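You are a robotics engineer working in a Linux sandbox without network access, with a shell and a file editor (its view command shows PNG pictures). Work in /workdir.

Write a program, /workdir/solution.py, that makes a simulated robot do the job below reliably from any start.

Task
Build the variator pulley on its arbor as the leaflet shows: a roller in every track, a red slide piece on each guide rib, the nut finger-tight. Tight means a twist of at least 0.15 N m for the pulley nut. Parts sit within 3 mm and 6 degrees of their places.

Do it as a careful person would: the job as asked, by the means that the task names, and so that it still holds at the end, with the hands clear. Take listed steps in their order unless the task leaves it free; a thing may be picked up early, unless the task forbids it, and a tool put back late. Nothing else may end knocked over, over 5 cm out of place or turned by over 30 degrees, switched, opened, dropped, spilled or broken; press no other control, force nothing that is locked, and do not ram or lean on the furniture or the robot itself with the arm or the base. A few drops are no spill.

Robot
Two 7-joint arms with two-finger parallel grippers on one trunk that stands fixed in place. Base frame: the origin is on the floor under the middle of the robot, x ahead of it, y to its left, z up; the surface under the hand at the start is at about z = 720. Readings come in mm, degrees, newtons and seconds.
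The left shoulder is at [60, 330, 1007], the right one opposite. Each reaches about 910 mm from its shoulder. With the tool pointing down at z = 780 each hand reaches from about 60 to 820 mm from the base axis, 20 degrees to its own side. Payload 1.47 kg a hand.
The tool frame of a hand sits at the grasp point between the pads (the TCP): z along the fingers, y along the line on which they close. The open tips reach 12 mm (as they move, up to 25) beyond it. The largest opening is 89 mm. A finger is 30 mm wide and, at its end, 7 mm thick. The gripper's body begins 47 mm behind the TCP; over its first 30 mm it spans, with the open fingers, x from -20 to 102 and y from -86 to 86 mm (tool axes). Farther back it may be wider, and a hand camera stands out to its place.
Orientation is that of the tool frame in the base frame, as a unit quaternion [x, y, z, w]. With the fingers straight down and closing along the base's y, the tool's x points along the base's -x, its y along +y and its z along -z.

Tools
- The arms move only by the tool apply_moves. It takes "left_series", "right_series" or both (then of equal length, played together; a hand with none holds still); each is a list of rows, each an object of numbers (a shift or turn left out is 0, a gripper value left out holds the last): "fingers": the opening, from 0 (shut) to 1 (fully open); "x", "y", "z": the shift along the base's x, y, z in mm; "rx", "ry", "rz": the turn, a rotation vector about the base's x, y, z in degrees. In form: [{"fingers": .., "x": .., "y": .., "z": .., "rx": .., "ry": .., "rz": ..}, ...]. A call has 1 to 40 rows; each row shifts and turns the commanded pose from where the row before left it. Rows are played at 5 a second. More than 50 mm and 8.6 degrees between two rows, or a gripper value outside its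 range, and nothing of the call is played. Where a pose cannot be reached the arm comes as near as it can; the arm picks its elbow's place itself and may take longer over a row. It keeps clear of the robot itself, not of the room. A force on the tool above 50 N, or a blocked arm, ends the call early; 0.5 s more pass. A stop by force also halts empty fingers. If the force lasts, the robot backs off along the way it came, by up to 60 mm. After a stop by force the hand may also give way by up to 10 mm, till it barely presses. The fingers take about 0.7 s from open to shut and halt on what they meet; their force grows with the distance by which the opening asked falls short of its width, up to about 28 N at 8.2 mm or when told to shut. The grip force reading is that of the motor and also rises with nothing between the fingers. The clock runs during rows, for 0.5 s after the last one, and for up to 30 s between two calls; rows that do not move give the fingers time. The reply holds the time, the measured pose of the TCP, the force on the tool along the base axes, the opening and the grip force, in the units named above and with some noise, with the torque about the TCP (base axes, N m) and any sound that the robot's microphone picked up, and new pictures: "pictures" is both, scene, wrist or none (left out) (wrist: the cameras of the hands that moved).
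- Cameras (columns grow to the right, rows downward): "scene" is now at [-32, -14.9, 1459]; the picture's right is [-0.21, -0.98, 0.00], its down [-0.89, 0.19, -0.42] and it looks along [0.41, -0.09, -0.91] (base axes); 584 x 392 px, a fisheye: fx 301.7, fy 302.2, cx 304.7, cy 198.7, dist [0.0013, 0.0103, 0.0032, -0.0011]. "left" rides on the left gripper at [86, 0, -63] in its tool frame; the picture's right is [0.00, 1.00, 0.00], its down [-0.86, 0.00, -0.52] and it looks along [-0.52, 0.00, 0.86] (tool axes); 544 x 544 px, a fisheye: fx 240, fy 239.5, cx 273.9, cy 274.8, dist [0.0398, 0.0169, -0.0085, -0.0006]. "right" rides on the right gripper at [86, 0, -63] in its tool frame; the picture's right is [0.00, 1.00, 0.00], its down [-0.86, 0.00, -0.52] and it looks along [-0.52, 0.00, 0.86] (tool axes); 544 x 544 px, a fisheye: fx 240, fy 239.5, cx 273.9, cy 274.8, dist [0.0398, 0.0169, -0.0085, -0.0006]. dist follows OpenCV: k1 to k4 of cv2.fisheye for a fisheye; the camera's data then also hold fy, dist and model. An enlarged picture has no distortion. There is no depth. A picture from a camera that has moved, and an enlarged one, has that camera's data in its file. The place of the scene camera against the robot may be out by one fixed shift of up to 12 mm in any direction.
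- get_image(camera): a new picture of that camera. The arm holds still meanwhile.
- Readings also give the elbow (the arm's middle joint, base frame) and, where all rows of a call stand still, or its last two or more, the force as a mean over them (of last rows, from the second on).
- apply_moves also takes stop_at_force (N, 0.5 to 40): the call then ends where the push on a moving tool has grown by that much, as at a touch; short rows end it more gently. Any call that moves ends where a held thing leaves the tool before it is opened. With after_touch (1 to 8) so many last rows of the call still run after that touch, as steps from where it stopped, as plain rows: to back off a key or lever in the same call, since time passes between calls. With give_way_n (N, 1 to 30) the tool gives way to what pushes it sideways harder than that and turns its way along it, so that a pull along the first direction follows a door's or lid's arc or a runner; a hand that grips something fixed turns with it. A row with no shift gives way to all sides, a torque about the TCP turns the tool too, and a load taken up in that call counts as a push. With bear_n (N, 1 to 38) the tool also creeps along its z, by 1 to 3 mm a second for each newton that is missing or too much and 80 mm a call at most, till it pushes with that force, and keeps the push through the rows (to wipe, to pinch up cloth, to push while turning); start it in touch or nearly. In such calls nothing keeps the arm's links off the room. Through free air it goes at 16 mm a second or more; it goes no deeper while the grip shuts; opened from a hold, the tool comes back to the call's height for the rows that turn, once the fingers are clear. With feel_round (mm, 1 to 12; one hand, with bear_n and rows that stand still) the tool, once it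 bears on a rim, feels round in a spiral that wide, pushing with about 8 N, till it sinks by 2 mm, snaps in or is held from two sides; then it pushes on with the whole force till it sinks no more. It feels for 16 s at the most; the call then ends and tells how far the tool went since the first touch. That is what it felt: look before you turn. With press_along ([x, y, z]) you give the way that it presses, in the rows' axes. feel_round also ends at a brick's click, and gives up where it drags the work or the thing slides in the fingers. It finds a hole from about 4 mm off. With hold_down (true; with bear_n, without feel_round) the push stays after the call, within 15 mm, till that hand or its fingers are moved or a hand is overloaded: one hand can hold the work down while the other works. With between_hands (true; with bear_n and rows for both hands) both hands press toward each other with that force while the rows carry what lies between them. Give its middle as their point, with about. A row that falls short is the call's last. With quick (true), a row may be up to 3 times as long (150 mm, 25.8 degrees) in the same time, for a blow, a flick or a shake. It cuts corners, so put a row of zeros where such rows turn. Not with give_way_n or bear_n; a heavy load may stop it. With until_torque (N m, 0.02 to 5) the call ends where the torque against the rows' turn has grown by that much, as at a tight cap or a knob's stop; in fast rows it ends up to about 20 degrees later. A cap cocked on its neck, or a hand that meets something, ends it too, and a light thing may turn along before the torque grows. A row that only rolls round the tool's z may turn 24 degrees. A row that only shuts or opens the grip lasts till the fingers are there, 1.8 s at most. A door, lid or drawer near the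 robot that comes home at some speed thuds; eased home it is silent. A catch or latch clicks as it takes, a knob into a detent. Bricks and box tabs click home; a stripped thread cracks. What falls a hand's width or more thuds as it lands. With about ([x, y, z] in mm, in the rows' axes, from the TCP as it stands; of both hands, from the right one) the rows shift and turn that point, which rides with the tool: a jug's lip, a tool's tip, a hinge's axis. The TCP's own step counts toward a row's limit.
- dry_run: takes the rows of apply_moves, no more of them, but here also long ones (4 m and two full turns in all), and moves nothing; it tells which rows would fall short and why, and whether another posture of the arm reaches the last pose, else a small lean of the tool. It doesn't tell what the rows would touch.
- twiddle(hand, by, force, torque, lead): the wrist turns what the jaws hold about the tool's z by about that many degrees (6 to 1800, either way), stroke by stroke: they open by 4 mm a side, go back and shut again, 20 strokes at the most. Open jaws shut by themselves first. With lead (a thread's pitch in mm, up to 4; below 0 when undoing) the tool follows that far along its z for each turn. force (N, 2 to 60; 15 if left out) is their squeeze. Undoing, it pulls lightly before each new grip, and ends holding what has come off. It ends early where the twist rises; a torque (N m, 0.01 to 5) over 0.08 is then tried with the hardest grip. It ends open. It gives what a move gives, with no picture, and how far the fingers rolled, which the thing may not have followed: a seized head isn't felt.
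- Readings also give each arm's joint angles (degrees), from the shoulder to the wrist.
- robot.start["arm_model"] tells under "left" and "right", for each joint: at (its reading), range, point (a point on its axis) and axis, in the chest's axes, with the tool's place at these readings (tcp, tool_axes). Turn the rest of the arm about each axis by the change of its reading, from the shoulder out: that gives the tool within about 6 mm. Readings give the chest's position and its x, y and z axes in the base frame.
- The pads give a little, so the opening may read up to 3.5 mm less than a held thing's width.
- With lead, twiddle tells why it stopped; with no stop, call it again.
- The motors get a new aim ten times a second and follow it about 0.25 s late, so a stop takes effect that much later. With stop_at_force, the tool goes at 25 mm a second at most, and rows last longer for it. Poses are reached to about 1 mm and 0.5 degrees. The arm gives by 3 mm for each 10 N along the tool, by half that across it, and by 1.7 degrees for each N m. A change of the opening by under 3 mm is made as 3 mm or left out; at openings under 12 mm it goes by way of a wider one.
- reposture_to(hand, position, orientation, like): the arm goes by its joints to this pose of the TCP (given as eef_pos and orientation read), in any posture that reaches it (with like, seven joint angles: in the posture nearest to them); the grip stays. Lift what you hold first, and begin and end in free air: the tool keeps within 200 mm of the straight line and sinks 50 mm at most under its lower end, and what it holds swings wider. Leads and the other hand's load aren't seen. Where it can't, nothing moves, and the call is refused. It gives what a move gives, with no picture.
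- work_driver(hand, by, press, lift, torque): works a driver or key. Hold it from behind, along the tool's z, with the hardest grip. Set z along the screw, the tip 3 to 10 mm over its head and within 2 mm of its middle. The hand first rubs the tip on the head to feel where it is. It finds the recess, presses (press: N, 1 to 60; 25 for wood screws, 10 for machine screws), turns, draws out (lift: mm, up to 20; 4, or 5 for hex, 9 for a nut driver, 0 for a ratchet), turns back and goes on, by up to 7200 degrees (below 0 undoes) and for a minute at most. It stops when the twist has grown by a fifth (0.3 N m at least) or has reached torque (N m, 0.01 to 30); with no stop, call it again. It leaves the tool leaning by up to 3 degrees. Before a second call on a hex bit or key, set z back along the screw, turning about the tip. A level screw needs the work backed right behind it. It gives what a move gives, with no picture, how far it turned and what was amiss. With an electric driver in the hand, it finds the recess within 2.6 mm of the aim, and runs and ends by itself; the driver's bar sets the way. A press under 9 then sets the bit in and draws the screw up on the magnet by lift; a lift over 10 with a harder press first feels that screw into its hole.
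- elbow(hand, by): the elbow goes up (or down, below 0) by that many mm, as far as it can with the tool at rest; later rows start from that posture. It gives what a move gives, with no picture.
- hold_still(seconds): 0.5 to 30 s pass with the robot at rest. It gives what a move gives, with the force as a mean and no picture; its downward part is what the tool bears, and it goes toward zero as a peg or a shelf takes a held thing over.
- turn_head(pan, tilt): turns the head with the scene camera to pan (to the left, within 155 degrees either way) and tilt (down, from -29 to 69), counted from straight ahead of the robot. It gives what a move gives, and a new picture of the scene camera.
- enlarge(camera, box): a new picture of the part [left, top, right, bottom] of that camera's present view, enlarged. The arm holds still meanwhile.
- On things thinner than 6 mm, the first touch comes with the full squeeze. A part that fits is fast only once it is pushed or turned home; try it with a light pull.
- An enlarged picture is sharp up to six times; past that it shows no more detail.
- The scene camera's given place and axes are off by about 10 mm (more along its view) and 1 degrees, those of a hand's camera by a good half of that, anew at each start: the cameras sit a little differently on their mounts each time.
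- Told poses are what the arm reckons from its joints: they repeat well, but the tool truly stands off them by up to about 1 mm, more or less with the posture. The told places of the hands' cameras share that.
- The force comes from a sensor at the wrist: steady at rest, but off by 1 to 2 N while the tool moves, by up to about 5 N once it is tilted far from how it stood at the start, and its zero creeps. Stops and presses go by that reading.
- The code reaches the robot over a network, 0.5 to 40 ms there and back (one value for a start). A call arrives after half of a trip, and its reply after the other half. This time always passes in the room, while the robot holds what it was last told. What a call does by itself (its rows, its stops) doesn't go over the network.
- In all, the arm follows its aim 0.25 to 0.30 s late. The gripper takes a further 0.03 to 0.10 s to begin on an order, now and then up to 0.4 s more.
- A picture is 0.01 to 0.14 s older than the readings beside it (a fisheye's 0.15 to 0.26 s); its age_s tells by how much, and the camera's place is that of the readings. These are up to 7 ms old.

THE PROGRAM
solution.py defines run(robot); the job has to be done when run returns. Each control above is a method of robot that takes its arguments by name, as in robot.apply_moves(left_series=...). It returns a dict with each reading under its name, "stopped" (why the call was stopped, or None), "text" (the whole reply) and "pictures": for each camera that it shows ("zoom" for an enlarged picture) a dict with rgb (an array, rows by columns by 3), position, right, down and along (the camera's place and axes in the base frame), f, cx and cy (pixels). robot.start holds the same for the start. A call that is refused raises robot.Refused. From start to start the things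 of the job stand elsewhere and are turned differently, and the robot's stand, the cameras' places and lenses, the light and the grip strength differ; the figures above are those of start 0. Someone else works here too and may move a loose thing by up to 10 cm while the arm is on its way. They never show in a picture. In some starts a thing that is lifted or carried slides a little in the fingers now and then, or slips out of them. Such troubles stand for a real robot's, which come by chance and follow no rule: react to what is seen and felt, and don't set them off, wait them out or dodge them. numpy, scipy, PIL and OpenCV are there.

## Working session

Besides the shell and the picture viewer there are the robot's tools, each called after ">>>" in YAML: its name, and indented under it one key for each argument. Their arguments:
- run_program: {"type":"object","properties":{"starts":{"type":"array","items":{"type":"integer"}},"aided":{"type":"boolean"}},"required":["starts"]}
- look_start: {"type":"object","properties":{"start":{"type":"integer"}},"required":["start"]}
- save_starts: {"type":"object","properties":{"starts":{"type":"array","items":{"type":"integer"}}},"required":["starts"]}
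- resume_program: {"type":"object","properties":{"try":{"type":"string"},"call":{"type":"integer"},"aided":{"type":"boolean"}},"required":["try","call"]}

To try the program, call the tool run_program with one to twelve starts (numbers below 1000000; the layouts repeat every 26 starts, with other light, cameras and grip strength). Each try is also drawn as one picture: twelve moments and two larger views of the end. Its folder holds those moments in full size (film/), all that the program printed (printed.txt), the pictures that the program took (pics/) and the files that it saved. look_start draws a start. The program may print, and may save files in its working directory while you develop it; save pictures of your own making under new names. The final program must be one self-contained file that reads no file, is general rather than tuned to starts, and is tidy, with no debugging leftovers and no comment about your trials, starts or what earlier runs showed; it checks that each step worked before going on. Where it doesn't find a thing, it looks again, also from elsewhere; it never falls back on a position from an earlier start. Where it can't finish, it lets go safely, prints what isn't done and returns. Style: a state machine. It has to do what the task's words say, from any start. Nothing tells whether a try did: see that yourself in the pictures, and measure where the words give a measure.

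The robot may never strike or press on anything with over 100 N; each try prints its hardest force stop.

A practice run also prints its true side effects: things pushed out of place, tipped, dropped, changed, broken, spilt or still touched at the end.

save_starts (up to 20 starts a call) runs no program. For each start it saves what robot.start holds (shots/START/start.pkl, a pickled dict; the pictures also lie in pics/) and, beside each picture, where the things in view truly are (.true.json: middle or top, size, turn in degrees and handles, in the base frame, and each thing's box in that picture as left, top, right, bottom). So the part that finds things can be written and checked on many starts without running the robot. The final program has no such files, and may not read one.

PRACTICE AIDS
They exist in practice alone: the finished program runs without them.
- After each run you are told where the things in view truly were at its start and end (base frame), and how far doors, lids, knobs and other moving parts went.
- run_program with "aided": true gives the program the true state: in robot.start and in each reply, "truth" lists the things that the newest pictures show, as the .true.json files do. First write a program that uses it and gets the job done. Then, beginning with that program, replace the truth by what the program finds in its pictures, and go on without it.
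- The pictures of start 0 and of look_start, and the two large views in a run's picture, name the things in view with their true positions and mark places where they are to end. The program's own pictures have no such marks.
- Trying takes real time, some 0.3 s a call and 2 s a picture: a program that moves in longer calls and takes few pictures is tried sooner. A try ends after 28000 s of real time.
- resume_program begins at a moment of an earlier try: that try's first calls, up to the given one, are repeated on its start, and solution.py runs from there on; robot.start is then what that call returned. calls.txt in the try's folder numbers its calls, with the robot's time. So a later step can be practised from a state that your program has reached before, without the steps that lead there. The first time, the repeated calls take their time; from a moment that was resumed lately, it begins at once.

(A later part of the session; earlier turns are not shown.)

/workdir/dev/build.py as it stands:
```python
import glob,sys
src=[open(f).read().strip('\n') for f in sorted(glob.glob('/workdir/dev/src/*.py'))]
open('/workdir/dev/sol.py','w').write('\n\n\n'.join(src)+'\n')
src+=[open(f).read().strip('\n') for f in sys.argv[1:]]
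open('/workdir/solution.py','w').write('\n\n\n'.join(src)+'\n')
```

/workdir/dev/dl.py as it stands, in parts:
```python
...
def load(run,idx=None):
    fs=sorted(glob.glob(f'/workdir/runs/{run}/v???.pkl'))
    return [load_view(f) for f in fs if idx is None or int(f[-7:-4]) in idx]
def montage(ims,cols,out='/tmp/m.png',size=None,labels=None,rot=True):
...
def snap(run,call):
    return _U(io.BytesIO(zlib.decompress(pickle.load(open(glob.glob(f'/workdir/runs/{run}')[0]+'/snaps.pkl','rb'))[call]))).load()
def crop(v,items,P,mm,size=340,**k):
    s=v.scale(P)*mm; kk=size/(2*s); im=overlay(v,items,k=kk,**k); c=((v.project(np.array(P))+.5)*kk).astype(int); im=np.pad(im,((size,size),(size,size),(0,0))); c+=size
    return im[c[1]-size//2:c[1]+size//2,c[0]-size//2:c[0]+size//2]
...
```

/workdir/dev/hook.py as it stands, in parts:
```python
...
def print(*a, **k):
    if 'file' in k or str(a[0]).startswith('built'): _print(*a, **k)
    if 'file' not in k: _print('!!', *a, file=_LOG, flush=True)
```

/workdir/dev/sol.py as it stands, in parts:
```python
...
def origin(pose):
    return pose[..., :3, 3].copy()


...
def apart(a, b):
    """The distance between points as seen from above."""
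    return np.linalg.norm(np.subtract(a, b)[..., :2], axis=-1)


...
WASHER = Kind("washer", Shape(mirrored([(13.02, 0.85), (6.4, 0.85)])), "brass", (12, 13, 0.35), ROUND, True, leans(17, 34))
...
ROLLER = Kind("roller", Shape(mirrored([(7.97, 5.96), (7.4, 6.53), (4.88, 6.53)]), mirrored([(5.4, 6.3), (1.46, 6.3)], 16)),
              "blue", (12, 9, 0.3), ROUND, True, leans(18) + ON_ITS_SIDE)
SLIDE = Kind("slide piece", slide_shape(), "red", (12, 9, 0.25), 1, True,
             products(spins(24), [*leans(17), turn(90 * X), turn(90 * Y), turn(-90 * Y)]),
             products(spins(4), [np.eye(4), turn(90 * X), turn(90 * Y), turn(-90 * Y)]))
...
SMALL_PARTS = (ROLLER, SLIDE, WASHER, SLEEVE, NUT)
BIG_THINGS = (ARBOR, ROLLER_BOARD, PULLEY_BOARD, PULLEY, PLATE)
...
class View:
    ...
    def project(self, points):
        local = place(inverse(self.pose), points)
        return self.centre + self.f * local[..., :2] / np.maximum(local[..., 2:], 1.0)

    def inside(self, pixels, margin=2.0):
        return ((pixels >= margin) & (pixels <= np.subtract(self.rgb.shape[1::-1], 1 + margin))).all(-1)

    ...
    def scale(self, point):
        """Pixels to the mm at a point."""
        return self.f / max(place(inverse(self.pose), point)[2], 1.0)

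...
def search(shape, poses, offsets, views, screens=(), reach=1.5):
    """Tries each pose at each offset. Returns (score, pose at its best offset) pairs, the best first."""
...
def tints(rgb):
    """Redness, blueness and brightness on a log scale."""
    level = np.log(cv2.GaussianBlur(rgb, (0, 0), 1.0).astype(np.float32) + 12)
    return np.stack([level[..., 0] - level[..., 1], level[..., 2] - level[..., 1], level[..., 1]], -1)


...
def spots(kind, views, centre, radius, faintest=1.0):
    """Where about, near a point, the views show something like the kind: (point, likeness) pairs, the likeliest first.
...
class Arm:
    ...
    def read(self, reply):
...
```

>>> run_program:
  starts: [304,305,307,312,313,314,315,316,317,318,319,320]

```text
start 304: the program ran to its end; ended at 1340 s after 805 calls; force stops 0; side effects: none; picture: runs/038_start304/film.png
truly, at the start (base frame, mm): pulley arbor middle [758.0, -6.0, 769.0], turned -68.0 degrees; pulley washer middle [771.0, -215.0, 737.0], turned -92.0 degrees; steel sleeve middle [770.0, -273.0, 743.0], turned -25.0 degrees; sliding pulley middle [567.0, 270.0, 740.0], turned 23.0 degrees; roller weight middle [600.0, -290.0, 736.0], turned 100.0 degrees; roller weight middle [544.0, -306.0, 728.0], turned 122.0 degrees; roller weight middle [629.0, -316.0, 726.0], turned -61.0 degrees; roller weight middle [581.0, -126.0, 737.0], turned -117.0 degrees; roller weight middle [476.0, -221.0, 728.0], turned -88.0 degrees; roller weight middle [676.0, -139.0, 736.0], turned 101.0 degrees; slide piece middle [716.0, -204.0, 736.0], turned -26.0 degrees; slide piece middle [757.0, -318.0, 726.0], turned 176.0 degrees; slide piece middle [641.0, -134.0, 738.0], turned -27.0 degrees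; ramp plate middle [775.0, 224.0, 741.0], turned -80.0 degrees; pulley nut middle [578.0, -162.0, 737.0], turned -95.0 degrees; pulley board middle [712.0, 213.0, 728.0], turned -80.0 degrees
truly, at the end (base frame, mm): pulley arbor middle [661.0, -17.0, 769.0], turned -70.0 degrees; pulley washer middle [662.0, -18.0, 800.0], turned 140.0 degrees; steel sleeve middle [662.0, -17.0, 778.0], turned 42.0 degrees; sliding pulley middle [662.0, -17.0, 778.0], turned 48.0 degrees; roller weight middle [655.0, 5.0, 779.0], turned 18.0 degrees; roller weight middle [646.0, -35.0, 779.0], turned 136.0 degrees; roller weight middle [639.0, -12.0, 779.0], turned 78.0 degrees; roller weight middle [678.0, 0.0, 779.0], turned -42.0 degrees; roller weight middle [685.0, -22.0, 779.0], turned -102.0 degrees; slide piece middle [653.0, -57.0, 789.0], turned -102.0 degrees; slide piece middle [632.0, 10.0, 789.0], turned 138.0 degrees; slide piece middle [700.0, -5.0, 789.0], turned 18.0 degrees; ramp plate middle [661.0, -17.0, 793.0], turned -73.0 degrees; pulley nut middle [661.0, -17.0, 807.0], turned 6.0 degrees; plaster flake middle [459.0, 563.0, 721.0], turned -42.0 degrees; cover bolt middle [817.0, -572.0, 916.0], turned 82.0 degrees
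built 15

start 305: the program ran to its end; ended at 1112 s after 595 calls; force stops 0; side effects: none; picture: runs/038_start305/film.png
truly, at the start (base frame, mm): pulley arbor middle [633.0, 128.0, 769.0], turned 172.0 degrees; pulley washer middle [735.0, -20.0, 737.0], turned -88.0 degrees; pulley washer middle [737.0, -75.0, 737.0], turned -88.0 degrees; steel sleeve middle [634.0, -65.0, 743.0], turned 6.0 degrees; sliding pulley middle [537.0, 402.0, 740.0], turned -108.0 degrees; roller weight middle [691.0, -74.0, 736.0], turned -71.0 degrees; roller weight middle [499.0, -59.0, 726.0], turned 110.0 degrees; roller weight middle [596.0, -195.0, 728.0], turned -143.0 degrees; roller weight middle [552.0, -113.0, 738.0], turned -58.0 degrees; roller weight middle [590.0, -117.0, 738.0], turned 120.0 degrees; roller weight middle [525.0, -186.0, 728.0], turned -172.0 degrees; slide piece middle [737.0, -118.0, 736.0], turned -102.0 degrees; slide piece middle [723.0, 26.0, 728.0], turned 118.0 degrees; slide piece middle [632.0, -157.0, 736.0], turned -39.0 degrees; ramp plate middle [727.0, 331.0, 741.0], turned -100.0 degrees; pulley nut middle [514.0, -93.0, 734.0], turned -174.0 degrees
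truly, at the end (base frame, mm): pulley arbor middle [631.0, 125.0, 769.0], turned 172.0 degrees; pulley washer middle [631.0, 126.0, 800.0], turned -99.0 degrees; steel sleeve middle [631.0, 125.0, 778.0], turned 101.0 degrees; sliding pulley middle [631.0, 125.0, 778.0], turned -70.0 degrees; roller weight middle [622.0, 147.0, 779.0], turned 20.0 degrees; roller weight middle [639.0, 103.0, 779.0], turned -160.0 degrees; roller weight middle [608.0, 129.0, 779.0], turned -100.0 degrees; roller weight middle [654.0, 121.0, 779.0], turned -100.0 degrees; roller weight middle [646.0, 143.0, 779.0], turned 142.0 degrees; roller weight middle [616.0, 107.0, 779.0], turned -40.0 degrees; slide piece middle [624.0, 85.0, 789.0], turned -100.0 degrees; slide piece middle [669.0, 139.0, 789.0], turned 22.0 degrees; slide piece middle [599.0, 151.0, 789.0], turned 140.0 degrees; ramp plate middle [631.0, 125.0, 793.0], turned 50.0 degrees; pulley nut middle [631.0, 125.0, 807.0], turned 12.0 degrees; plaster flake middle [363.0, 676.0, 721.0], turned -38.0 degrees
built 15

start 307: the program ran to its end; ended at 1566 s after 920 calls; force stops 0; side effects: none; picture: runs/038_start307/film.png
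truly, at the start (base frame, mm): pulley arbor middle [708.0, 111.0, 769.0], turned -25.0 degrees; pulley washer middle [767.0, -52.0, 737.0], turned -98.0 degrees; pulley washer middle [759.0, -107.0, 737.0], turned -98.0 degrees; steel sleeve middle [594.0, -78.0, 743.0], turned 22.0 degrees; sliding pulley middle [662.0, 402.0, 739.0], turned 124.0 degrees; roller weight middle [632.0, -88.0, 736.0], turned -170.0 degrees; roller weight middle [547.0, -67.0, 736.0], turned 63.0 degrees; roller weight middle [758.0, -181.0, 736.0], turned -143.0 degrees; roller weight middle [635.0, -204.0, 728.0], turned -14.0 degrees; roller weight middle [614.0, 2.0, 736.0], turned 46.0 degrees; roller weight middle [582.0, -188.0, 728.0], turned -144.0 degrees; slide piece middle [712.0, -91.0, 736.0], turned 99.0 degrees; slide piece middle [538.0, -144.0, 736.0], turned -122.0 degrees; slide piece middle [595.0, -116.0, 738.0], turned 82.0 degrees; ramp plate middle [853.0, 306.0, 741.0], turned -100.0 degrees; pulley nut middle [673.0, -77.0, 734.0], turned -23.0 degrees
truly, at the end (base frame, mm): pulley arbor middle [697.0, 119.0, 769.0], turned -25.0 degrees; pulley washer middle [698.0, 119.0, 762.0], turned -62.0 degrees; pulley washer middle [698.0, 118.0, 800.0], turned -136.0 degrees; steel sleeve middle [697.0, 118.0, 778.0], turned -159.0 degrees; sliding pulley middle [697.0, 118.0, 778.0], turned 94.0 degrees; roller weight middle [695.0, 142.0, 779.0], turned -176.0 degrees; roller weight middle [718.0, 108.0, 779.0], turned 64.0 degrees; roller weight middle [677.0, 105.0, 779.0], turned 124.0 degrees; roller weight middle [699.0, 95.0, 779.0], turned 4.0 degrees; roller weight middle [676.0, 129.0, 779.0], turned 64.0 degrees; roller weight middle [716.0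, 131.0, 779.0], turned -55.0 degrees; slide piece middle [657.0, 116.0, 789.0], turned -175.0 degrees; slide piece middle [720.0, 85.0, 789.0], turned -56.0 degrees; slide piece middle [714.0, 155.0, 789.0], turned 65.0 degrees; ramp plate middle [697.0, 119.0, 793.0], turned -146.0 degrees; pulley nut middle [697.0, 119.0, 807.0], turned -66.0 degrees
built 15

start 312: the program ran to its end; ended at 1000 s after 601 calls; force stops 0; side effects: none; picture: runs/038_start312/film.png
truly, at the start (base frame, mm): pulley arbor middle [721.0, -94.0, 769.0], turned 95.0 degrees; pulley washer middle [784.0, -261.0, 737.0], turned -102.0 degrees; pulley washer middle [773.0, -315.0, 737.0], turned -102.0 degrees; steel sleeve middle [639.0, -229.0, 745.0], turned 80.0 degrees; sliding pulley middle [663.0, 201.0, 746.0], turned -115.0 degrees; roller weight middle [597.0, -271.0, 738.0], turned 170.0 degrees; roller weight middle [540.0, -379.0, 728.0], turned -126.0 degrees; roller weight middle [602.0, -302.0, 736.0], turned -102.0 degrees; roller weight middle [687.0, -353.0, 736.0], turned 104.0 degrees; roller weight middle [558.0, -274.0, 736.0], turned -108.0 degrees; roller weight middle [680.0, -271.0, 736.0], turned 159.0 degrees; slide piece middle [768.0, -201.0, 725.0], turned 79.0 degrees; slide piece middle [730.0, -336.0, 736.0], turned 113.0 degrees; slide piece middle [739.0, -373.0, 736.0], turned 65.0 degrees; ramp plate middle [814.0, 148.0, 741.0], turned -80.0 degrees; pulley nut middle [788.0, -398.0, 732.0], turned 69.0 degrees
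truly, at the end (base frame, mm): pulley arbor middle [697.0, -103.0, 769.0], turned 95.0 degrees; pulley washer middle [697.0, -104.0, 800.0], turned -100.0 degrees; steel sleeve middle [697.0, -103.0, 778.0], turned -79.0 degrees; sliding pulley middle [697.0, -103.0, 778.0], turned 94.0 degrees; roller weight middle [718.0, -113.0, 779.0], turned -116.0 degrees; roller weight middle [676.0, -93.0, 779.0], turned -116.0 degrees; roller weight middle [716.0, -90.0, 779.0], turned -56.0 degrees; roller weight middle [678.0, -116.0, 779.0], turned 124.0 degrees; roller weight middle [695.0, -80.0, 779.0], turned -176.0 degrees; roller weight middle [699.0, -127.0, 779.0], turned -176.0 degrees; slide piece middle [657.0, -106.0, 789.0], turned -175.0 degrees; slide piece middle [714.0, -67.0, 789.0], turned 66.0 degrees; slide piece middle [720.0, -136.0, 789.0], turned -55.0 degrees; ramp plate middle [697.0, -103.0, 793.0], turned -146.0 degrees; pulley nut middle [697.0, -103.0, 807.0], turned 176.0 degrees; plaster flake middle [569.0, 498.0, 721.0], turned -51.0 degrees
built 15

start 313: the program ran to its end; ended at 1126 s after 630 calls; force stops 0; side effects: none; picture: runs/038_start313/film.png
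truly, at the start (base frame, mm): pulley arbor middle [655.0, 135.0, 769.0], turned -116.0 degrees; pulley washer middle [757.0, -34.0, 737.0], turned -96.0 degrees; pulley washer middle [751.0, -89.0, 737.0], turned -96.0 degrees; steel sleeve middle [544.0, -168.0, 735.0], turned -66.0 degrees; sliding pulley middle [595.0, 342.0, 749.0], turned 54.0 degrees; roller weight middle [754.0, 0.0, 736.0], turned 100.0 degrees; roller weight middle [507.0, -59.0, 726.0], turned 156.0 degrees; roller weight middle [679.0, 0.0, 736.0], turned -137.0 degrees; roller weight middle [556.0, -84.0, 737.0], turned 126.0 degrees; roller weight middle [624.0, -120.0, 736.0], turned -18.0 degrees; roller weight middle [623.0, 12.0, 736.0], turned 152.0 degrees; slide piece middle [758.0, -195.0, 725.0], turned -11.0 degrees; slide piece middle [710.0, -155.0, 736.0], turned -23.0 degrees; slide piece middle [651.0, -70.0, 736.0], turned 158.0 degrees; ramp plate middle [751.0, 348.0, 741.0], turned -93.0 degrees; pulley nut middle [694.0, -85.0, 734.0], turned 31.0 degrees
truly, at the end (base frame, mm): pulley arbor middle [655.0, 135.0, 769.0], turned -116.0 degrees; pulley washer middle [655.0, 135.0, 800.0], turned -89.0 degrees; steel sleeve middle [655.0, 135.0, 778.0], turned -96.0 degrees; sliding pulley middle [655.0, 135.0, 778.0], turned 2.0 degrees; roller weight middle [678.0, 135.0, 779.0], turned 92.0 degrees; roller weight middle [667.0, 115.0, 779.0], turned -147.0 degrees; roller weight middle [631.0, 134.0, 779.0], turned -88.0 degrees; roller weight middle [665.0, 156.0, 779.0], turned -28.0 degrees; roller weight middle [642.0, 154.0, 779.0], turned -148.0 degrees; roller weight middle [644.0, 114.0, 779.0], turned -28.0 degrees; slide piece middle [620.0,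 113.0, 789.0], turned -148.0 degrees; slide piece middle [653.0, 175.0, 789.0], turned 92.0 degrees; slide piece middle [690.0, 116.0, 789.0], turned -25.0 degrees; ramp plate middle [655.0, 135.0, 793.0], turned 2.0 degrees; pulley nut middle [655.0, 135.0, 807.0], turned 24.0 degrees; cover bolt middle [767.0, -494.0, 915.0], turned 66.0 degrees
built 15

start 314: the program ran to its end; ended at 1061 s after 601 calls; force stops 0; side effects: none; picture: runs/038_start314/film.png
truly, at the start (base frame, mm): pulley arbor middle [675.0, -136.0, 769.0], turned -14.0 degrees; pulley washer middle [783.0, -294.0, 737.0], turned -101.0 degrees; pulley washer middle [773.0, -348.0, 737.0], turned -101.0 degrees; steel sleeve middle [584.0, -252.0, 745.0], turned -165.0 degrees; sliding pulley middle [715.0, 130.0, 751.0], turned 58.0 degrees; roller weight middle [748.0, -419.0, 736.0], turned 6.0 degrees; roller weight middle [558.0, -213.0, 728.0], turned -71.0 degrees; roller weight middle [714.0, -317.0, 736.0], turned 36.0 degrees; roller weight middle [632.0, -427.0, 728.0], turned 157.0 degrees; roller weight middle [672.0, -248.0, 736.0], turned 159.0 degrees; roller weight middle [524.0, -281.0, 728.0], turned -64.0 degrees; slide piece middle [526.0, -333.0, 728.0], turned -62.0 degrees; slide piece middle [608.0, -308.0, 733.0], turned 84.0 degrees; ramp plate middle [836.0, 44.0, 741.0], turned -105.0 degrees; pulley nut middle [720.0, -384.0, 734.0], turned -101.0 degrees
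truly, at the end (base frame, mm): pulley arbor middle [675.0, -136.0, 769.0], turned -14.0 degrees; pulley washer middle [675.0, -136.0, 800.0], turned -176.0 degrees; steel sleeve middle [675.0, -136.0, 778.0], turned 152.0 degrees; sliding pulley middle [675.0, -136.0, 778.0], turned -13.0 degrees; roller weight middle [667.0, -113.0, 779.0], turned 17.0 degrees; roller weight middle [691.0, -118.0, 779.0], turned -44.0 degrees; roller weight middle [682.0, -158.0, 779.0], turned -163.0 degrees; roller weight middle [658.0, -153.0, 779.0], turned 137.0 degrees; roller weight middle [652.0, -131.0, 779.0], turned -103.0 degrees; roller weight middle [697.0, -142.0, 779.0], turned -103.0 degrees; slide piece middle [704.0, -163.0, 789.0], turned -43.0 degrees; slide piece middle [683.0, -96.0, 789.0], turned 77.0 degrees; slide piece middle [636.0, -148.0, 789.0], turned -161.0 degrees; ramp plate middle [675.0, -136.0, 793.0], turned -11.0 degrees; pulley nut middle [675.0, -136.0, 807.0], turned -114.0 degrees; plaster flake middle [566.0, 466.0, 721.0], turned -51.0 degrees
built 15

start 315: the program ran to its end; ended at 1424 s after 793 calls; force stops 0; side effects: none; picture: runs/038_start315/film.png
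truly, at the start (base frame, mm): pulley arbor middle [669.0, 101.0, 769.0], turned -82.0 degrees; pulley washer middle [785.0, -51.0, 737.0], turned -84.0 degrees; pulley washer middle [791.0, -106.0, 737.0], turned -84.0 degrees; steel sleeve middle [671.0, -147.0, 743.0], turned 83.0 degrees; sliding pulley middle [562.0, 286.0, 748.0], turned 90.0 degrees; roller weight middle [795.0, 8.0, 726.0], turned -87.0 degrees; roller weight middle [618.0, -156.0, 736.0], turned -66.0 degrees; roller weight middle [642.0, -109.0, 736.0], turned -84.0 degrees; roller weight middle [623.0, -228.0, 726.0], turned 112.0 degrees; roller weight middle [748.0, -103.0, 736.0], turned -137.0 degrees; roller weight middle [599.0, -40.0, 736.0], turned -172.0 degrees; slide piece middle [743.0, -138.0, 736.0], turned 110.0 degrees; slide piece middle [552.0, -81.0, 725.0], turned 24.0 degrees; slide piece middle [833.0, -170.0, 728.0], turned -6.0 degrees; ramp plate middle [726.0, 292.0, 741.0], turned -103.0 degrees; pulley nut middle [562.0, -128.0, 732.0], turned -127.0 degrees
truly, at the end (base frame, mm): pulley arbor middle [669.0, 101.0, 769.0], turned -82.0 degrees; pulley washer middle [669.0, 101.0, 800.0], turned -133.0 degrees; steel sleeve middle [669.0, 100.0, 778.0], turned 100.0 degrees; sliding pulley middle [669.0, 100.0, 778.0], turned 160.0 degrees; roller weight middle [672.0, 77.0, 779.0], turned -170.0 degrees; roller weight middle [647.0, 109.0, 779.0], turned -110.0 degrees; roller weight middle [687.0, 116.0, 779.0], turned 130.0 degrees; roller weight middle [691.0, 92.0, 779.0], turned 70.0 degrees; roller weight middle [651.0, 85.0, 779.0], turned 130.0 degrees; roller weight middle [664.0, 123.0, 779.0], turned 10.0 degrees; slide piece middle [708.0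, 107.0, 789.0], turned 10.0 degrees; slide piece middle [642.0, 131.0, 789.0], turned 130.0 degrees; slide piece middle [655.0, 63.0, 789.0], turned -110.0 degrees; ramp plate middle [669.0, 101.0, 793.0], turned 160.0 degrees; pulley nut middle [669.0, 101.0, 807.0], turned -61.0 degrees; plaster flake middle [362.0, 615.0, 721.0], turned -34.0 degrees
built 15

start 316: the program ran to its end; ended at 1166 s after 684 calls; force stops 0; side effects: none; picture: runs/038_start316/film.png
truly, at the start (base frame, mm): pulley arbor middle [646.0, 136.0, 769.0], turned -93.0 degrees; pulley washer middle [727.0, -47.0, 737.0], turned -96.0 degrees; pulley washer middle [721.0, -102.0, 737.0], turned -96.0 degrees; steel sleeve middle [469.0, -90.0, 730.0], turned 83.0 degrees; sliding pulley middle [547.0, 368.0, 751.0], turned -41.0 degrees; roller weight middle [529.0, -55.0, 737.0], turned -38.0 degrees; roller weight middle [475.0, -166.0, 728.0], turned -17.0 degrees; roller weight middle [588.0, 49.0, 728.0], turned 46.0 degrees; roller weight middle [622.0, -101.0, 736.0], turned -10.0 degrees; roller weight middle [751.0, -153.0, 728.0], turned 98.0 degrees; roller weight middle [666.0, -77.0, 736.0], turned 22.0 degrees; slide piece middle [608.0, -191.0, 728.0], turned 40.0 degrees; slide piece middle [663.0, -106.0, 736.0], turned -175.0 degrees; slide piece middle [691.0, 12.0, 726.0], turned 10.0 degrees; ramp plate middle [680.0, 327.0, 741.0], turned -121.0 degrees; pulley nut middle [726.0, -197.0, 733.0], turned -136.0 degrees
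truly, at the end (base frame, mm): pulley arbor middle [646.0, 136.0, 769.0], turned -93.0 degrees; pulley washer middle [727.0, -47.0, 737.0], turned -96.0 degrees; pulley washer middle [646.0, 136.0, 762.0], turned -131.0 degrees; steel sleeve middle [646.0, 136.0, 778.0], turned -23.0 degrees; sliding pulley middle [476.0, 330.0, 740.0], turned 22.0 degrees; roller weight middle [529.0, -55.0, 737.0], turned -38.0 degrees; roller weight middle [475.0, -166.0, 728.0], turned -17.0 degrees; roller weight middle [588.0, 49.0, 728.0], turned 46.0 degrees; roller weight middle [622.0, -101.0, 736.0], turned -10.0 degrees; roller weight middle [751.0, -153.0, 728.0], turned 98.0 degrees; roller weight middle [666.0, -77.0, 736.0], turned 22.0 degrees; slide piece middle [608.0, -191.0, 728.0], turned 40.0 degrees; slide piece middle [663.0, -106.0, 736.0], turned -175.0 degrees; slide piece middle [691.0, 12.0, 726.0], turned 10.0 degrees; ramp plate middle [680.0, 327.0, 741.0], turned -121.0 degrees; pulley nut middle [726.0, -197.0, 733.0], turned -136.0 degrees
built 2

start 317: the program ran to its end; ended at 1312 s after 768 calls; force stops 0; side effects: none; picture: runs/038_start317/film.png
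truly, at the start (base frame, mm): pulley arbor middle [684.0, -135.0, 769.0], turned -153.0 degrees; pulley washer middle [760.0, -316.0, 737.0], turned -102.0 degrees; pulley washer middle [748.0, -369.0, 737.0], turned -102.0 degrees; steel sleeve middle [489.0, -379.0, 730.0], turned -103.0 degrees; sliding pulley middle [616.0, 135.0, 739.0], turned -118.0 degrees; roller weight middle [800.0, -307.0, 728.0], turned -35.0 degrees; roller weight middle [568.0, -221.0, 728.0], turned -116.0 degrees; roller weight middle [590.0, -444.0, 728.0], turned 170.0 degrees; roller weight middle [545.0, -432.0, 726.0], turned 99.0 degrees; roller weight middle [742.0, -430.0, 736.0], turned -3.0 degrees; roller weight middle [671.0, -405.0, 736.0], turned 122.0 degrees; slide piece middle [689.0, -344.0, 736.0], turned -137.0 degrees; slide piece middle [536.0, -353.0, 737.0], turned -58.0 degrees; slide piece middle [790.0, -350.0, 728.0], turned -158.0 degrees; ramp plate middle [808.0, 65.0, 741.0], turned -107.0 degrees; pulley nut middle [646.0, -448.0, 731.0], turned -81.0 degrees
truly, at the end (base frame, mm): pulley arbor middle [683.0, -135.0, 769.0], turned -153.0 degrees; pulley washer middle [683.0, -135.0, 762.0], turned -15.0 degrees; pulley washer middle [683.0, -135.0, 800.0], turned -15.0 degrees; steel sleeve middle [683.0, -135.0, 778.0], turned -128.0 degrees; sliding pulley middle [684.0, -135.0, 778.0], turned 84.0 degrees; roller weight middle [681.0, -158.0, 779.0], turned 174.0 degrees; roller weight middle [665.0, -121.0, 779.0], turned -126.0 degrees; roller weight middle [686.0, -112.0, 779.0], turned -6.0 degrees; roller weight middle [662.0, -144.0, 779.0], turned -66.0 degrees; roller weight middle [703.0, -149.0, 779.0], turned 54.0 degrees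; roller weight middle [705.0, -126.0, 779.0], turned 114.0 degrees; slide piece middle [707.0, -102.0, 789.0], turned 55.0 degrees; slide piece middle [643.0, -130.0, 789.0], turned 174.0 degrees; slide piece middle [700.0, -171.0, 789.0], turned -66.0 degrees; ramp plate middle [683.0, -135.0, 793.0], turned -36.0 degrees; pulley nut middle [683.0, -135.0, 807.0], turned -73.0 degrees
built 15

start 318: the program ran to its end; ended at 1140 s after 655 calls; force stops 0; side effects: none; picture: runs/038_start318/film.png
truly, at the start (base frame, mm): pulley arbor middle [698.0, -27.0, 769.0], turned -13.0 degrees; pulley washer middle [771.0, -211.0, 737.0], turned -101.0 degrees; pulley washer middle [760.0, -265.0, 737.0], turned -101.0 degrees; steel sleeve middle [612.0, -244.0, 745.0], turned -127.0 degrees; sliding pulley middle [620.0, 268.0, 740.0], turned -33.0 degrees; roller weight middle [519.0, -268.0, 728.0], turned 7.0 degrees; roller weight middle [607.0, -176.0, 736.0], turned 172.0 degrees; roller weight middle [495.0, -166.0, 728.0], turned 107.0 degrees; roller weight middle [628.0, -134.0, 726.0], turned -169.0 degrees; roller weight middle [679.0, -232.0, 736.0], turned 146.0 degrees; roller weight middle [558.0, -291.0, 737.0], turned 59.0 degrees; slide piece middle [644.0, -263.0, 736.0], turned -86.0 degrees; slide piece middle [775.0, -360.0, 728.0], turned 71.0 degrees; slide piece middle [569.0, -236.0, 738.0], turned 122.0 degrees; ramp plate middle [800.0, 170.0, 741.0], turned -110.0 degrees; pulley nut middle [559.0, -127.0, 731.0], turned -86.0 degrees
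truly, at the end (base frame, mm): pulley arbor middle [667.0, -40.0, 769.0], turned -16.0 degrees; pulley washer middle [667.0, -40.0, 800.0], turned -24.0 degrees; steel sleeve middle [667.0, -40.0, 778.0], turned 20.0 degrees; sliding pulley middle [667.0, -41.0, 778.0], turned -133.0 degrees; roller weight middle [644.0, -35.0, 779.0], turned 77.0 degrees; roller weight middle [659.0, -18.0, 779.0], turned -163.0 degrees; roller weight middle [682.0, -23.0, 779.0], turned 137.0 degrees; roller weight middle [674.0, -63.0, 779.0], turned -163.0 degrees; roller weight middle [651.0, -58.0, 779.0], turned 137.0 degrees; roller weight middle [690.0, -46.0, 779.0], turned -103.0 degrees; slide piece middle [675.0, -1.0, 789.0], turned 77.0 degrees; slide piece middle [628.0, -53.0, 789.0], turned -163.0 degrees; slide piece middle [697.0, -68.0, 789.0], turned -40.0 degrees; ramp plate middle [667.0, -40.0, 793.0], turned -133.0 degrees; pulley nut middle [667.0, -40.0, 807.0], turned -57.0 degrees; plaster flake middle [572.0, 552.0, 721.0], turned -51.0 degrees
built 15

start 319: the program ran to its end; ended at 1543 s after 835 calls; force stops 0; side effects: none; picture: runs/038_start319/film.png
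truly, at the start (base frame, mm): pulley arbor middle [697.0, -95.0, 769.0], turned 141.0 degrees; pulley washer middle [744.0, -255.0, 737.0], turned -103.0 degrees; pulley washer middle [731.0, -309.0, 737.0], turned -103.0 degrees; steel sleeve middle [595.0, -394.0, 730.0], turned 165.0 degrees; sliding pulley middle [645.0, 145.0, 744.0], turned 103.0 degrees; roller weight middle [756.0, -360.0, 728.0], turned -83.0 degrees; roller weight middle [545.0, -242.0, 737.0], turned -78.0 degrees; roller weight middle [498.0, -370.0, 726.0], turned -40.0 degrees; roller weight middle [552.0, -298.0, 736.0], turned 77.0 degrees; roller weight middle [632.0, -294.0, 736.0], turned -93.0 degrees; roller weight middle [690.0, -301.0, 736.0], turned 160.0 degrees; slide piece middle [555.0, -352.0, 737.0], turned 7.0 degrees; slide piece middle [524.0, -281.0, 738.0], turned 72.0 degrees; slide piece middle [709.0, -366.0, 736.0], turned 81.0 degrees; ramp plate middle [818.0, 177.0, 741.0], turned -80.0 degrees; pulley nut middle [662.0, -379.0, 734.0], turned 85.0 degrees
truly, at the end (base frame, mm): pulley arbor middle [697.0, -95.0, 769.0], turned 141.0 degrees; pulley washer middle [697.0, -95.0, 762.0], turned -164.0 degrees; pulley washer middle [697.0, -96.0, 800.0], turned 106.0 degrees; steel sleeve middle [697.0, -95.0, 778.0], turned 18.0 degrees; sliding pulley middle [697.0, -95.0, 778.0], turned 140.0 degrees; roller weight middle [701.0, -72.0, 779.0], turned -10.0 degrees; roller weight middle [715.0, -110.0, 779.0], turned 50.0 degrees; roller weight middle [679.0, -80.0, 779.0], turned -130.0 degrees; roller weight middle [719.0, -87.0, 779.0], turned 110.0 degrees; roller weight middle [693.0, -118.0, 779.0], turned -10.0 degrees; roller weight middle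 [675.0, -103.0, 779.0], turned -70.0 degrees; slide piece middle [736.0, -102.0, 789.0], turned -10.0 degrees; slide piece middle [671.0, -126.0, 789.0], turned -132.0 degrees; slide piece middle [683.0, -58.0, 789.0], turned 110.0 degrees; ramp plate middle [696.0, -95.0, 793.0], turned -100.0 degrees; pulley nut middle [697.0, -95.0, 807.0], turned 101.0 degrees
built 15

start 320: the program ran to its end; ended at 1220 s after 649 calls; force stops 0; side effects: none; picture: runs/038_start320/film.png
truly, at the start (base frame, mm): pulley arbor middle [702.0, 160.0, 769.0], turned -128.0 degrees; pulley washer middle [738.0, 6.0, 737.0], turned -84.0 degrees; pulley washer middle [744.0, -48.0, 737.0], turned -84.0 degrees; steel sleeve middle [521.0, 35.0, 730.0], turned -176.0 degrees; sliding pulley middle [457.0, 324.0, 738.0], turned -165.0 degrees; roller weight middle [595.0, -32.0, 737.0], turned -151.0 degrees; roller weight middle [613.0, -152.0, 736.0], turned -93.0 degrees; roller weight middle [624.0, -166.0, 728.0], turned 150.0 degrees; roller weight middle [554.0, -119.0, 737.0], turned -148.0 degrees; roller weight middle [572.0, 12.0, 736.0], turned -81.0 degrees; roller weight middle [770.0, -111.0, 736.0], turned 100.0 degrees; slide piece middle [515.0, -27.0, 736.0], turned -174.0 degrees; slide piece middle [676.0, -38.0, 736.0], turned 128.0 degrees; slide piece middle [755.0, -163.0, 725.0], turned -12.0 degrees; ramp plate middle [666.0, 356.0, 741.0], turned -84.0 degrees; pulley nut middle [703.0, -138.0, 734.0], turned -54.0 degrees
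truly, at the end (base frame, mm): pulley arbor middle [702.0, 160.0, 769.0], turned -128.0 degrees; pulley washer middle [702.0, 160.0, 800.0], turned -143.0 degrees; steel sleeve middle [702.0, 160.0, 778.0], turned -86.0 degrees; sliding pulley middle [702.0, 160.0, 778.0], turned 114.0 degrees; roller weight middle [678.0, 162.0, 779.0], turned -95.0 degrees; roller weight middle [716.0, 179.0, 779.0], turned -36.0 degrees; roller weight middle [692.0, 181.0, 779.0], turned -156.0 degrees; roller weight middle [688.0, 141.0, 779.0], turned 144.0 degrees; slide piece middle [665.0, 143.0, 789.0], turned -157.0 degrees; slide piece middle [735.0, 136.0, 789.0], turned -35.0 degrees; slide piece middle [707.0, 200.0, 789.0], turned 85.0 degrees; ramp plate middle [703.0, 160.0, 793.0], turned 113.0 degrees; pulley nut middle [702.0, 160.0, 807.0], turned -47.0 degrees; pulley board middle [602.0, 349.0, 728.0], turned -84.0 degrees; plaster flake middle [322.0, 676.0, 721.0], turned -34.0 degrees; cover bolt middle [842.0, -395.0, 916.0], turned 91.0 degrees
built 15
```

```bash
cd /workdir; python3 dev/build.py; cmp solution.py dev/solution_037.py && echo same; dev/sm 038 | cut -c1-130; dev/lg 038_start316 150 420 | grep -vE "locate (nut|steel|washer|roller)" | cut -c1-190 | tail -32
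```

```text
same
038_start304 WITHDRAW None call 803 clock 1335.1 real 2207
    95 seat 0 pick: the fingers stand 24.0 mm apart instead of 26
    127 seat 0 insert: the washer does not go in
    447 seat 7 aim: stopped in row 4 (right hand): the held thing left the tool
038_start305 WITHDRAW None call 593 clock 1106.0 real 1874
    352 seat 9 aim: stopped in row 6 (right hand): the held thing left the tool
038_start307 WITHDRAW None call 918 clock 1561.2 real 2426
    457 seat 8 plan: no roller is to be found
038_start312 WITHDRAW None call 599 clock 995.9 real 1752
038_start313 WITHDRAW None call 628 clock 1119.5 real 1923
038_start314 WITHDRAW None call 599 clock 1055.3 real 1822
038_start315 WITHDRAW None call 791 clock 1416.4 real 2231
038_start316 WITHDRAW sliding pulley 2 call 682 clock 1161.0 real 1596
    146 seat 2 aim: stopped in row 8 (left hand): the held thing left the tool
    151 seat 2 plan: no sliding pulley is to be found
    337 seat 2 plan: no sliding pulley is to be found
    513 seat 2 plan: no sliding pulley is to be found
038_start317 WITHDRAW None call 766 clock 1308.4 real 2143
    430 seat 7 set_down: stopped in row 13 (right hand): the held thing left the tool
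    636 seat 12 aim: stopped in row 9 (left hand): the held thing left the tool
038_start318 WITHDRAW None call 653 clock 1134.8 real 1885
    401 seat 9 check: the slide piece is 2.0 mm and 31 degrees off its place
038_start319 WITHDRAW None call 833 clock 1536.8 real 2485
    229 seat 5 pick: the fingers stand 0.0 mm apart instead of 13
    636 seat 14 pick: stopped in row 3 (right hand): the held thing left the tool
    687 seat 14 pick: stopped in row 3 (right hand): the held thing left the tool
038_start320 WITHDRAW None call 647 clock 1212.8 real 1963
 v38
== PLAN sliding pulley 2 call 151 clock 300.9 v39 v40 v41 v42 v43 v44 v45 v46 v47 v48 v49 v50 v51 v52 v53 v54 v55 v56 v57 v58 v59 v60 v61 v62 v63 v64 v65 v66 v67 v68 v69 v70 v71 v72 v73 v74 
!! plan: no sliding pulley is to be found
== RECOVER sliding pulley 2 call 336 clock 614.6
== PLAN sliding pulley 2 call 337 clock 615.6 v95 v96 v97 v98 v99 v100 v101 v102 v103 v104 v105 v106 v107 v108 v109 v110 v111 v112 v113 v114 v115 v116 v117
```

```bash
cd /workdir; n=$(grep -n "left the tool" runs/038_start316/log.txt | head -1 | cut -d: -f1); tail -n +$n runs/038_start316/log.txt | grep -E "view|locate sliding" | awk '/view/{v=v" v"$2; next} {print v, $0; v=""}' | cut -c1-170 | head -8; dev/py <<'E'
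P=np.array([476,330,735.])
vs=[v for v in load('038_start316',range(38,95)) if v.inside(v.project(P),60)]
print([v.n for v in vs])
montage([crop(v,[],P,75,size=300) for v in vs[:4]],4,labels=[v.n for v in vs[:4]])
E
```

```text
 v38 v39 v40    locate sliding pulley [547. 163. 750.] [542.6 158.8 753.0] tilt 34.8 yaw -1.8 score 0.05 t 2.7
 v41 v42    locate sliding pulley [599. 187. 750.] [599.2 182.0 745.3] tilt 21.7 yaw 31.1 score 0.05 t 2.3
 v43 v44    locate sliding pulley [599. 187. 750.] [603.3 184.5 743.0] tilt 19.8 yaw 116.2 score 0.05 t 4.4
 v45 v46 v47    locate sliding pulley [593.  91. 750.] [597.0 86.4 720.5] tilt 19.5 yaw 13.2 score 0.05 t 2.2
 v48 v49    locate sliding pulley [593.  91. 750.] [594.6 100.0 724.0] tilt 33.4 yaw 2.5 score 0.07 t 4.4
 v50 v51    locate sliding pulley [646. 136. 790.] [642.2 129.9 753.0] tilt 31.2 yaw 56.8 score 0.09 t 2.5
 v52 v53    locate sliding pulley [646. 136. 790.] [640.1 130.8 753.3] tilt 32.2 yaw 54.4 score 0.07 t 4.9
 v54 v55 v56 v57    locate sliding pulley [698. 181. 750.] [678.6 176.8 721.8] tilt 26.6 yaw 11.0 score 0.06 t 2.3
[55]
```

View /tmp/m.png

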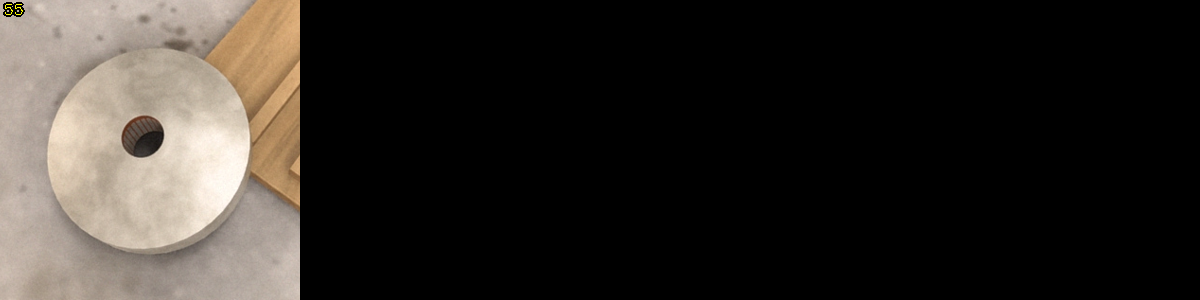

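```bash
cd /workdir; cat > dev/t_drop.py <<'E'
import os,re
n=0
for run in sorted(glob.glob('/workdir/runs/0[34][0-9]_start*')):
    if not os.path.exists(run+'/snaps.pkl'): continue
    name=os.path.basename(run); L=open(run+'/log.txt').read().split('== ')[1:]
    n+=sum(b.startswith('PICK') for b in L)
    for i,b in enumerate(L[:-1]):
        if 'left the tool' in b and 'FUMBLE' not in b:
            try: j=snap(name,int(re.search(r'call (\d+)',L[i+1])[1]))
            except Exception as e: continue
            if not j.holding: continue
            p=origin(j.arm.pose@j.carry.in_hand); k=j.carry.thing.kind.name
            f=None
            for c in L[i+1:i+5]:
                m=[(float(x[2]),x[0],x[1]) for x in re.findall(r'locate %s \[.*?\] \[(.*?)\] tilt (\S+).*score (\S+)'%k,c) if float(x[2])>.42]
                if m: f=m[0]; break
            q=np.array(f[1].split(),float) if f else None
            print(name,b.split()[0],k,p.round(),'->',None if q is None else (q.round(),'tilt',f[2],'travel',round(float(apart(p,q)))))
print(n)
E
dev/py < dev/t_drop.py | sed 's/array//'; dev/lg 038_start307 440 660 | grep -E "^==|!!|locate roller" | cut -c1-130 | head -12
```

```text
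030_start108 AIM roller [616. 116. 852.] -> (([ 752., -153.,  728.]), 'tilt', '90.4', 'travel', 302)
034_start130 PICK steel sleeve [ 639. -229.  769.] -> (([ 639., -228.,  744.]), 'tilt', '12.8', 'travel', 1)
034_start130 PICK roller [ 558. -275.  850.] -> (([ 559., -274.,  736.]), 'tilt', '89.7', 'travel', 1)
034_start130 PICK roller [ 679. -271.  844.] -> (([ 680., -273.,  736.]), 'tilt', '89.9', 'travel', 2)
034_start153 INSERT slide piece [695. 151. 813.] -> (([627., 165., 789.]), 'tilt', '0.3', 'travel', 69)
035_start206 AIM sliding pulley [600. 332. 866.] -> (([570., 320., 729.]), 'tilt', '18.6', 'travel', 32)
035_start206 SET_DOWN roller [435.   3. 857.] -> (([436.,   3., 729.]), 'tilt', '90.1', 'travel', 2)
035_start206 AIM slide piece [617.  56. 852.] -> (([614.,  86., 728.]), 'tilt', '0.5', 'travel', 31)
035_start208 AIM roller [ 609. -212.  852.] -> (([ 681., -270.,  736.]), 'tilt', '90.0', 'travel', 92)
035_start209 SET_DOWN slide piece [434.  -9. 857.] -> (([417., 217., 728.]), 'tilt', '0.2', 'travel', 227)
036_start216 SET_DOWN slide piece [ 755. -163.  857.] -> (([516., -27., 736.]), 'tilt', '0.5', 'travel', 276)
036_start219 SET_DOWN slide piece [550.  42. 977.] -> (([738., -12., 727.]), 'tilt', '0.7', 'travel', 196)
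036_start221 AIM slide piece [657. 173. 853.] -> (([652., 238., 726.]), 'tilt', '90.1', 'travel', 65)
036_start222 PICK washer [689. -88. 806.] -> (([689., -85., 791.]), 'tilt', '0.5', 'travel', 3)
038_start304 AIM roller [ 675. -111.  851.] -> (([ 689., -145.,  734.]), 'tilt', '0.6', 'travel', 36)
038_start305 AIM slide piece [681. -16. 852.] -> (([ 692., -141.,  734.]), 'tilt', '89.8', 'travel', 125)
038_start316 AIM sliding pulley [547. 163. 887.] -> None
038_start317 SET_DOWN roller [550. -54. 857.] -> (([ 546., -431.,  726.]), 'tilt', '0.3', 'travel', 377)
038_start317 AIM ramp plate [625. -17. 888.] -> (([660., -12., 724.]), 'tilt', '5.4', 'travel', 35)
038_start319 PICK nut [ 661. -378.  853.] -> (([ 680., -406.,  733.]), 'tilt', '178.8', 'travel', 34)
038_start319 PICK nut [465.   4. 861.] -> (([ 578., -167.,  732.]), 'tilt', '178.9', 'travel', 206)
1060
== AIM roller 7 call 440 clock 695.0 v108
== INSERT roller 7 call 444 clock 698.6
== CHECK roller 7 call 450 clock 706.5 v110 v111
== PLAN roller 8 call 457 clock 713.9 v112 v113 v114 v115 v116 v117 v118 v119 v120 v121 v122
!! plan: no roller is to be found
== RECOVER roller 8 call 634 clock 979.1
== PLAN roller 8 call 635 clock 980.8 v168 v169 v170 v171 v172 v173 v174
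```

```bash
cd /workdir; grep -E "^== PICK roller|plan .* roller" runs/038_start307/log.txt | grep -B1 "PICK" | grep plan | cut -c1-110; n=$(grep -n "call 635 clock" runs/038_start307/log.txt | tail -1 | cut -d: -f1); tail -n +$n runs/038_start307/log.txt | grep -E "view|locate roller|^==" | awk '/view/{v=$0; c++; next} {print c, v, $0; v=""}' | cut -c1-170 | head -6; n=$(grep -n "PLAN roller 8 call 457" runs/038_start307/log.txt | tail -1 | cut -d: -f1); tail -n +$n runs/038_start307/log.txt | head -400| grep -E "view" | awk '{printf "%s:%s,%s ", $2,$5,$6 $7}' | tr -d '[]' | cut -c1-1100; echo; grep leads runs/038_start307/log.txt | sed -n 7p | tr ' ' '\n' | grep blue | tr '\n' ' '
```

```text
   plan left roller w 13 seat pick [630.1 -82.5 763.3] spin -80 lean 10@-79 put [704.7 137.3 812.9] spin -85 l
   plan left roller w 13 seat pick [614.0 2.8 764.1] spin -44 lean 1@-134 put [682.3 122.3 812.8] spin -25 lea
   plan right roller w 13 seat pick [749.6 -169.4 761.2] spin 127 lean 10@-52 put [687.7 96.4 814.6] spin 36 l
   plan right roller w 13 seat pick [638.0 -194.1 755.3] spin 77 lean 0@167 put [698.8 77.8 813.1] spin 93 lea
   plan left roller w 13 seat pick [550.0 -66.1 763.8] spin -45 lean 0@45 put [719.3 106.7 813.5] spin -27 lea
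   plan left roller w 13 seat pick [582.9 -188.8 756.8] spin -55 lean 10@-53 put [719.7 133.1 812.5] spin 33 l
  == PLAN roller 8 call 635 clock 980.8 real 1460
14    view 181 call 686 [ 581. -187.  732.]    locate roller [ 583. -189.  732.] [581.8 -187.1 727.9] tilt 89.8 yaw -52.6 score 0.73 t 0.7
14  == PICK roller 8 call 686 clock 1061.7 real 1552
14  == AIM roller 8 call 692 clock 1074.0 real 1565
16    view 183 call 696 [722. 134. 851.] == INSERT roller 8 call 696 clock 1079.2 real 1577
16  == CHOOSE roller 8 call 702 clock 1086.9 real 1587
112:660.,160.728. 113:674.,184.745. 114:674.,184.745. 115:674.,184.745. 116:674.,184.745. 117:632.,93.745. 118:632.,93.745. 119:632.,93.745. 120:632.,93.745. 121:697.,118.785. 122:697.,118.785. 123:698.,119.785. 124:698.,119.785. 125:500.,160.728. 126:761.,143.744. 127:761.,143.744. 128:761.,143.744. 129:761.,143.744. 130:719.,53.745. 131:719.,53.745. 132:719.,53.745. 133:719.,53.745. 134:660.,320.728. 135:660.,0.728. 136:500.,320.728. 137:500.,0.728. 138:820.,160.728. 139:820.,320.728. 140:820.,0.728. 141:340.,160.728. 142:340.,320.728. 143:660.,480.728. 144:340.,0.728. 145:,660.-160. 146:500.,480.728. 147:,500.-160. 148:820.,480.728. 149:,820.-160. 150:340.,480.728. 151:,340.-160. 152:660.,640.728. 153:,660.-320. 154:500.,640.728. 155:,500.-320. 156:820.,640.728. 157:,820.-320. 158:340.,640.728. 159:,340.-320. 160:,660.-480. 161:,500.-480. 162:,820.-480. 163:,340.-480. 164:,660.-640. 165:,500.-640. 166:,820.-640. 167:,340.-640. 168:,340.-640. 169:,340.-480. 170:,500.-640. 171:,500.-480. 172:,340.-320. 173:,660.-640. 174:,500.-320. 175:,660.-480. 176:,660.-320. 177:,340.-160. 178:,8

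blue(614,0)2.4 blue(633,-91)1.3 blue(635,-200)1.1 blue(763,-181)1.5 
```

```bash
cd /workdir; dev/py <<'E'
P=np.array([582,-188,728.])
vs=[v for v in load('038_start307',[*range(12,22),145,147,155,*range(177,180)]) if v.tool is not None and v.inside(v.project(P),10)]
for v in vs:
    s=spots(ROLLER,[v],P,30,0.05)
    px=v.project(P).round().astype(int); T=(tints(v.rgb)-[*v.grey,0])[px[1]-15:px[1]+15,px[0]-15:px[0]+15].reshape(-1,3)
    print(v.n,v.arm,v.P.round(),'%.0f'%apart(v.P[0],P),[(p.round(),round(l,2)) for p,l in s[:1]],v.grey,np.percentile(T[:,1],[50,70,90]),'scale %.1f'%v.scale(P))
montage([crop(v,[],P,25,size=160) for v in vs[:8]],8,labels=[v.n for v in vs[:8]])
import re
for col in ('blue','red','brass','steel','orange','black'):
    vals=set()
    for f in glob.glob('/workdir/runs/03[58]_*/log.txt'):
        t=open(f).read().split('== CHOOSE')[0]
        vals|={(f,a,b) for a,b in re.findall(col+r'\((.*?)\)([\d.]+)',t)}
    v=np.array([float(x[2]) for x in vals]); print(col,len(v)/24,np.percentile(v,[2,10,25,50,75,90]))
E
```

```text
14 left [[ 555. -160.  728.]] 39 [(array([ 581., -186.,  732.]), 0.64)] [ 0.1 -0.1] [0.37 0.41 0.54] scale 2.0
145 left [[ 660. -160.  728.]] 83 [(array([ 582., -186.,  732.]), 0.85)] [ 0.1 -0.1] [0.4  0.44 0.51] scale 2.1
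147 left [[ 500. -160.  728.]] 87 [(array([ 582., -186.,  732.]), 0.56)] [ 0.1 -0.1] [0.33 0.39 0.52] scale 2.0
179 left [[ 500. -160.  728.]] 87 [(array([ 581., -187.,  732.]), 1.0)] [ 0.1 -0.1] [0.44 0.46 0.55] scale 2.2
blue 5.958333333333333 [1.18 1.6  2.1  2.3  2.4  2.4 ]
red 3.0 [1.34 2.01 2.6  2.9  3.1  3.3 ]
brass 1.9166666666666667 [1.28 1.7  1.73 1.8  1.8  1.9 ]
steel 7.791666666666667 [1.  1.1 1.2 1.5 2.  2.4]
orange 2.0 [1.   1.07 1.1  1.45 2.1  2.33]
black 1.375 [1.06 1.1  1.4  1.4  1.4  1.58]
```

View /tmp/m.png

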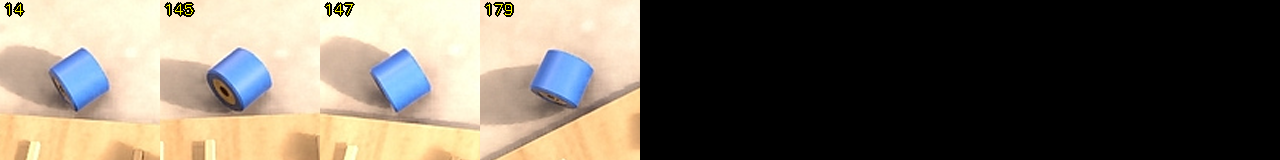

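```bash
cd /workdir; cat > dev/t_col.py <<'E'
import os,re
K={k.name:k for k in (*SMALL_PARTS,*BIG_THINGS)}
res={}; pix={}
for run in sorted(glob.glob('/workdir/runs/0[34][0-9]_start*')):
    if not os.path.exists(run+'/snaps.pkl'): continue
    name=os.path.basename(run); t=open(run+'/log.txt').read()
    if 'resumed' in t or 'PREPARE' not in t: continue
    last=int(re.findall(r'view (\d+) call',t.split('== CHOOSE')[0])[-1])
    vs=load(name,range(5,last+1)); th=[]
    for k,p,s in re.findall(r'locate ([a-z ]+) \[.*?\] \[(.*?)\] tilt.*score (\S+)',t):
        p=np.array(p.split(),float); k=K[k]
        if float(s)>.5 and all(apart(p,q)>25 or kk is not k for kk,q in th) and sum(kk is k for kk,_ in th)<{ROLLER:6,SLIDE:3,WASHER:2}.get(k,1): th.append((k,p))
    for k,p in th:
        if k.colour=='steel' or (not k.big and p[0]<480 and abs(p[1])<140) or (k in(ROLLER,SLIDE,WASHER) and '!!' in t and name[:3] in('034','036')): continue
        w=[v for v in vs if v.inside(v.project(p),12) and (v.tool is None)==k.level]
        l=[max([l for _,l in spots(k,[v],p,25+k.shape.radius/2,0.02)],default=0) for v in w]
        if l: res.setdefault(k.name,[]).append((round(max(l),2),name[:3]+'/'+name[9:]))
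for k,v in res.items():
    v.sort(); print(k,len(v),'median',v[len(v)//2][0],' '.join('%s:%.2f'%(n,l) for l,n in v[:9]))
E
time dev/py < dev/t_col.py
```

```text
Traceback (most recent call last):
  File "<string>", line 17, in <module>
    l=[max([l for _,l in spots(k,[v],p,25+k.shape.radius/2,0.02)],default=0) for v in w]
                         ~~~~~^^^^^^^^^^^^^^^^^^^^^^^^^^^^^^^^^^
  File "/workdir/dev/sol.py", line 765, in spots
    image = knots(view, view.scale(centre)) if kind.colour == "steel" else colour_masks(view)[kind.colour]
                                                                           ~~~~~~~~~~~~^^^^^^
  File "/workdir/dev/sol.py", line 714, in colour_masks
    red, blue, bright = np.moveaxis(tints(view.rgb) - [*view.grey, 0], -1, 0)
                                                      ^^^^^^^^^^^^^^^
TypeError: Value after * must be an iterable, not NoneType

real	0m9.146s
user	0m8.549s
sys	0m0.242s
```

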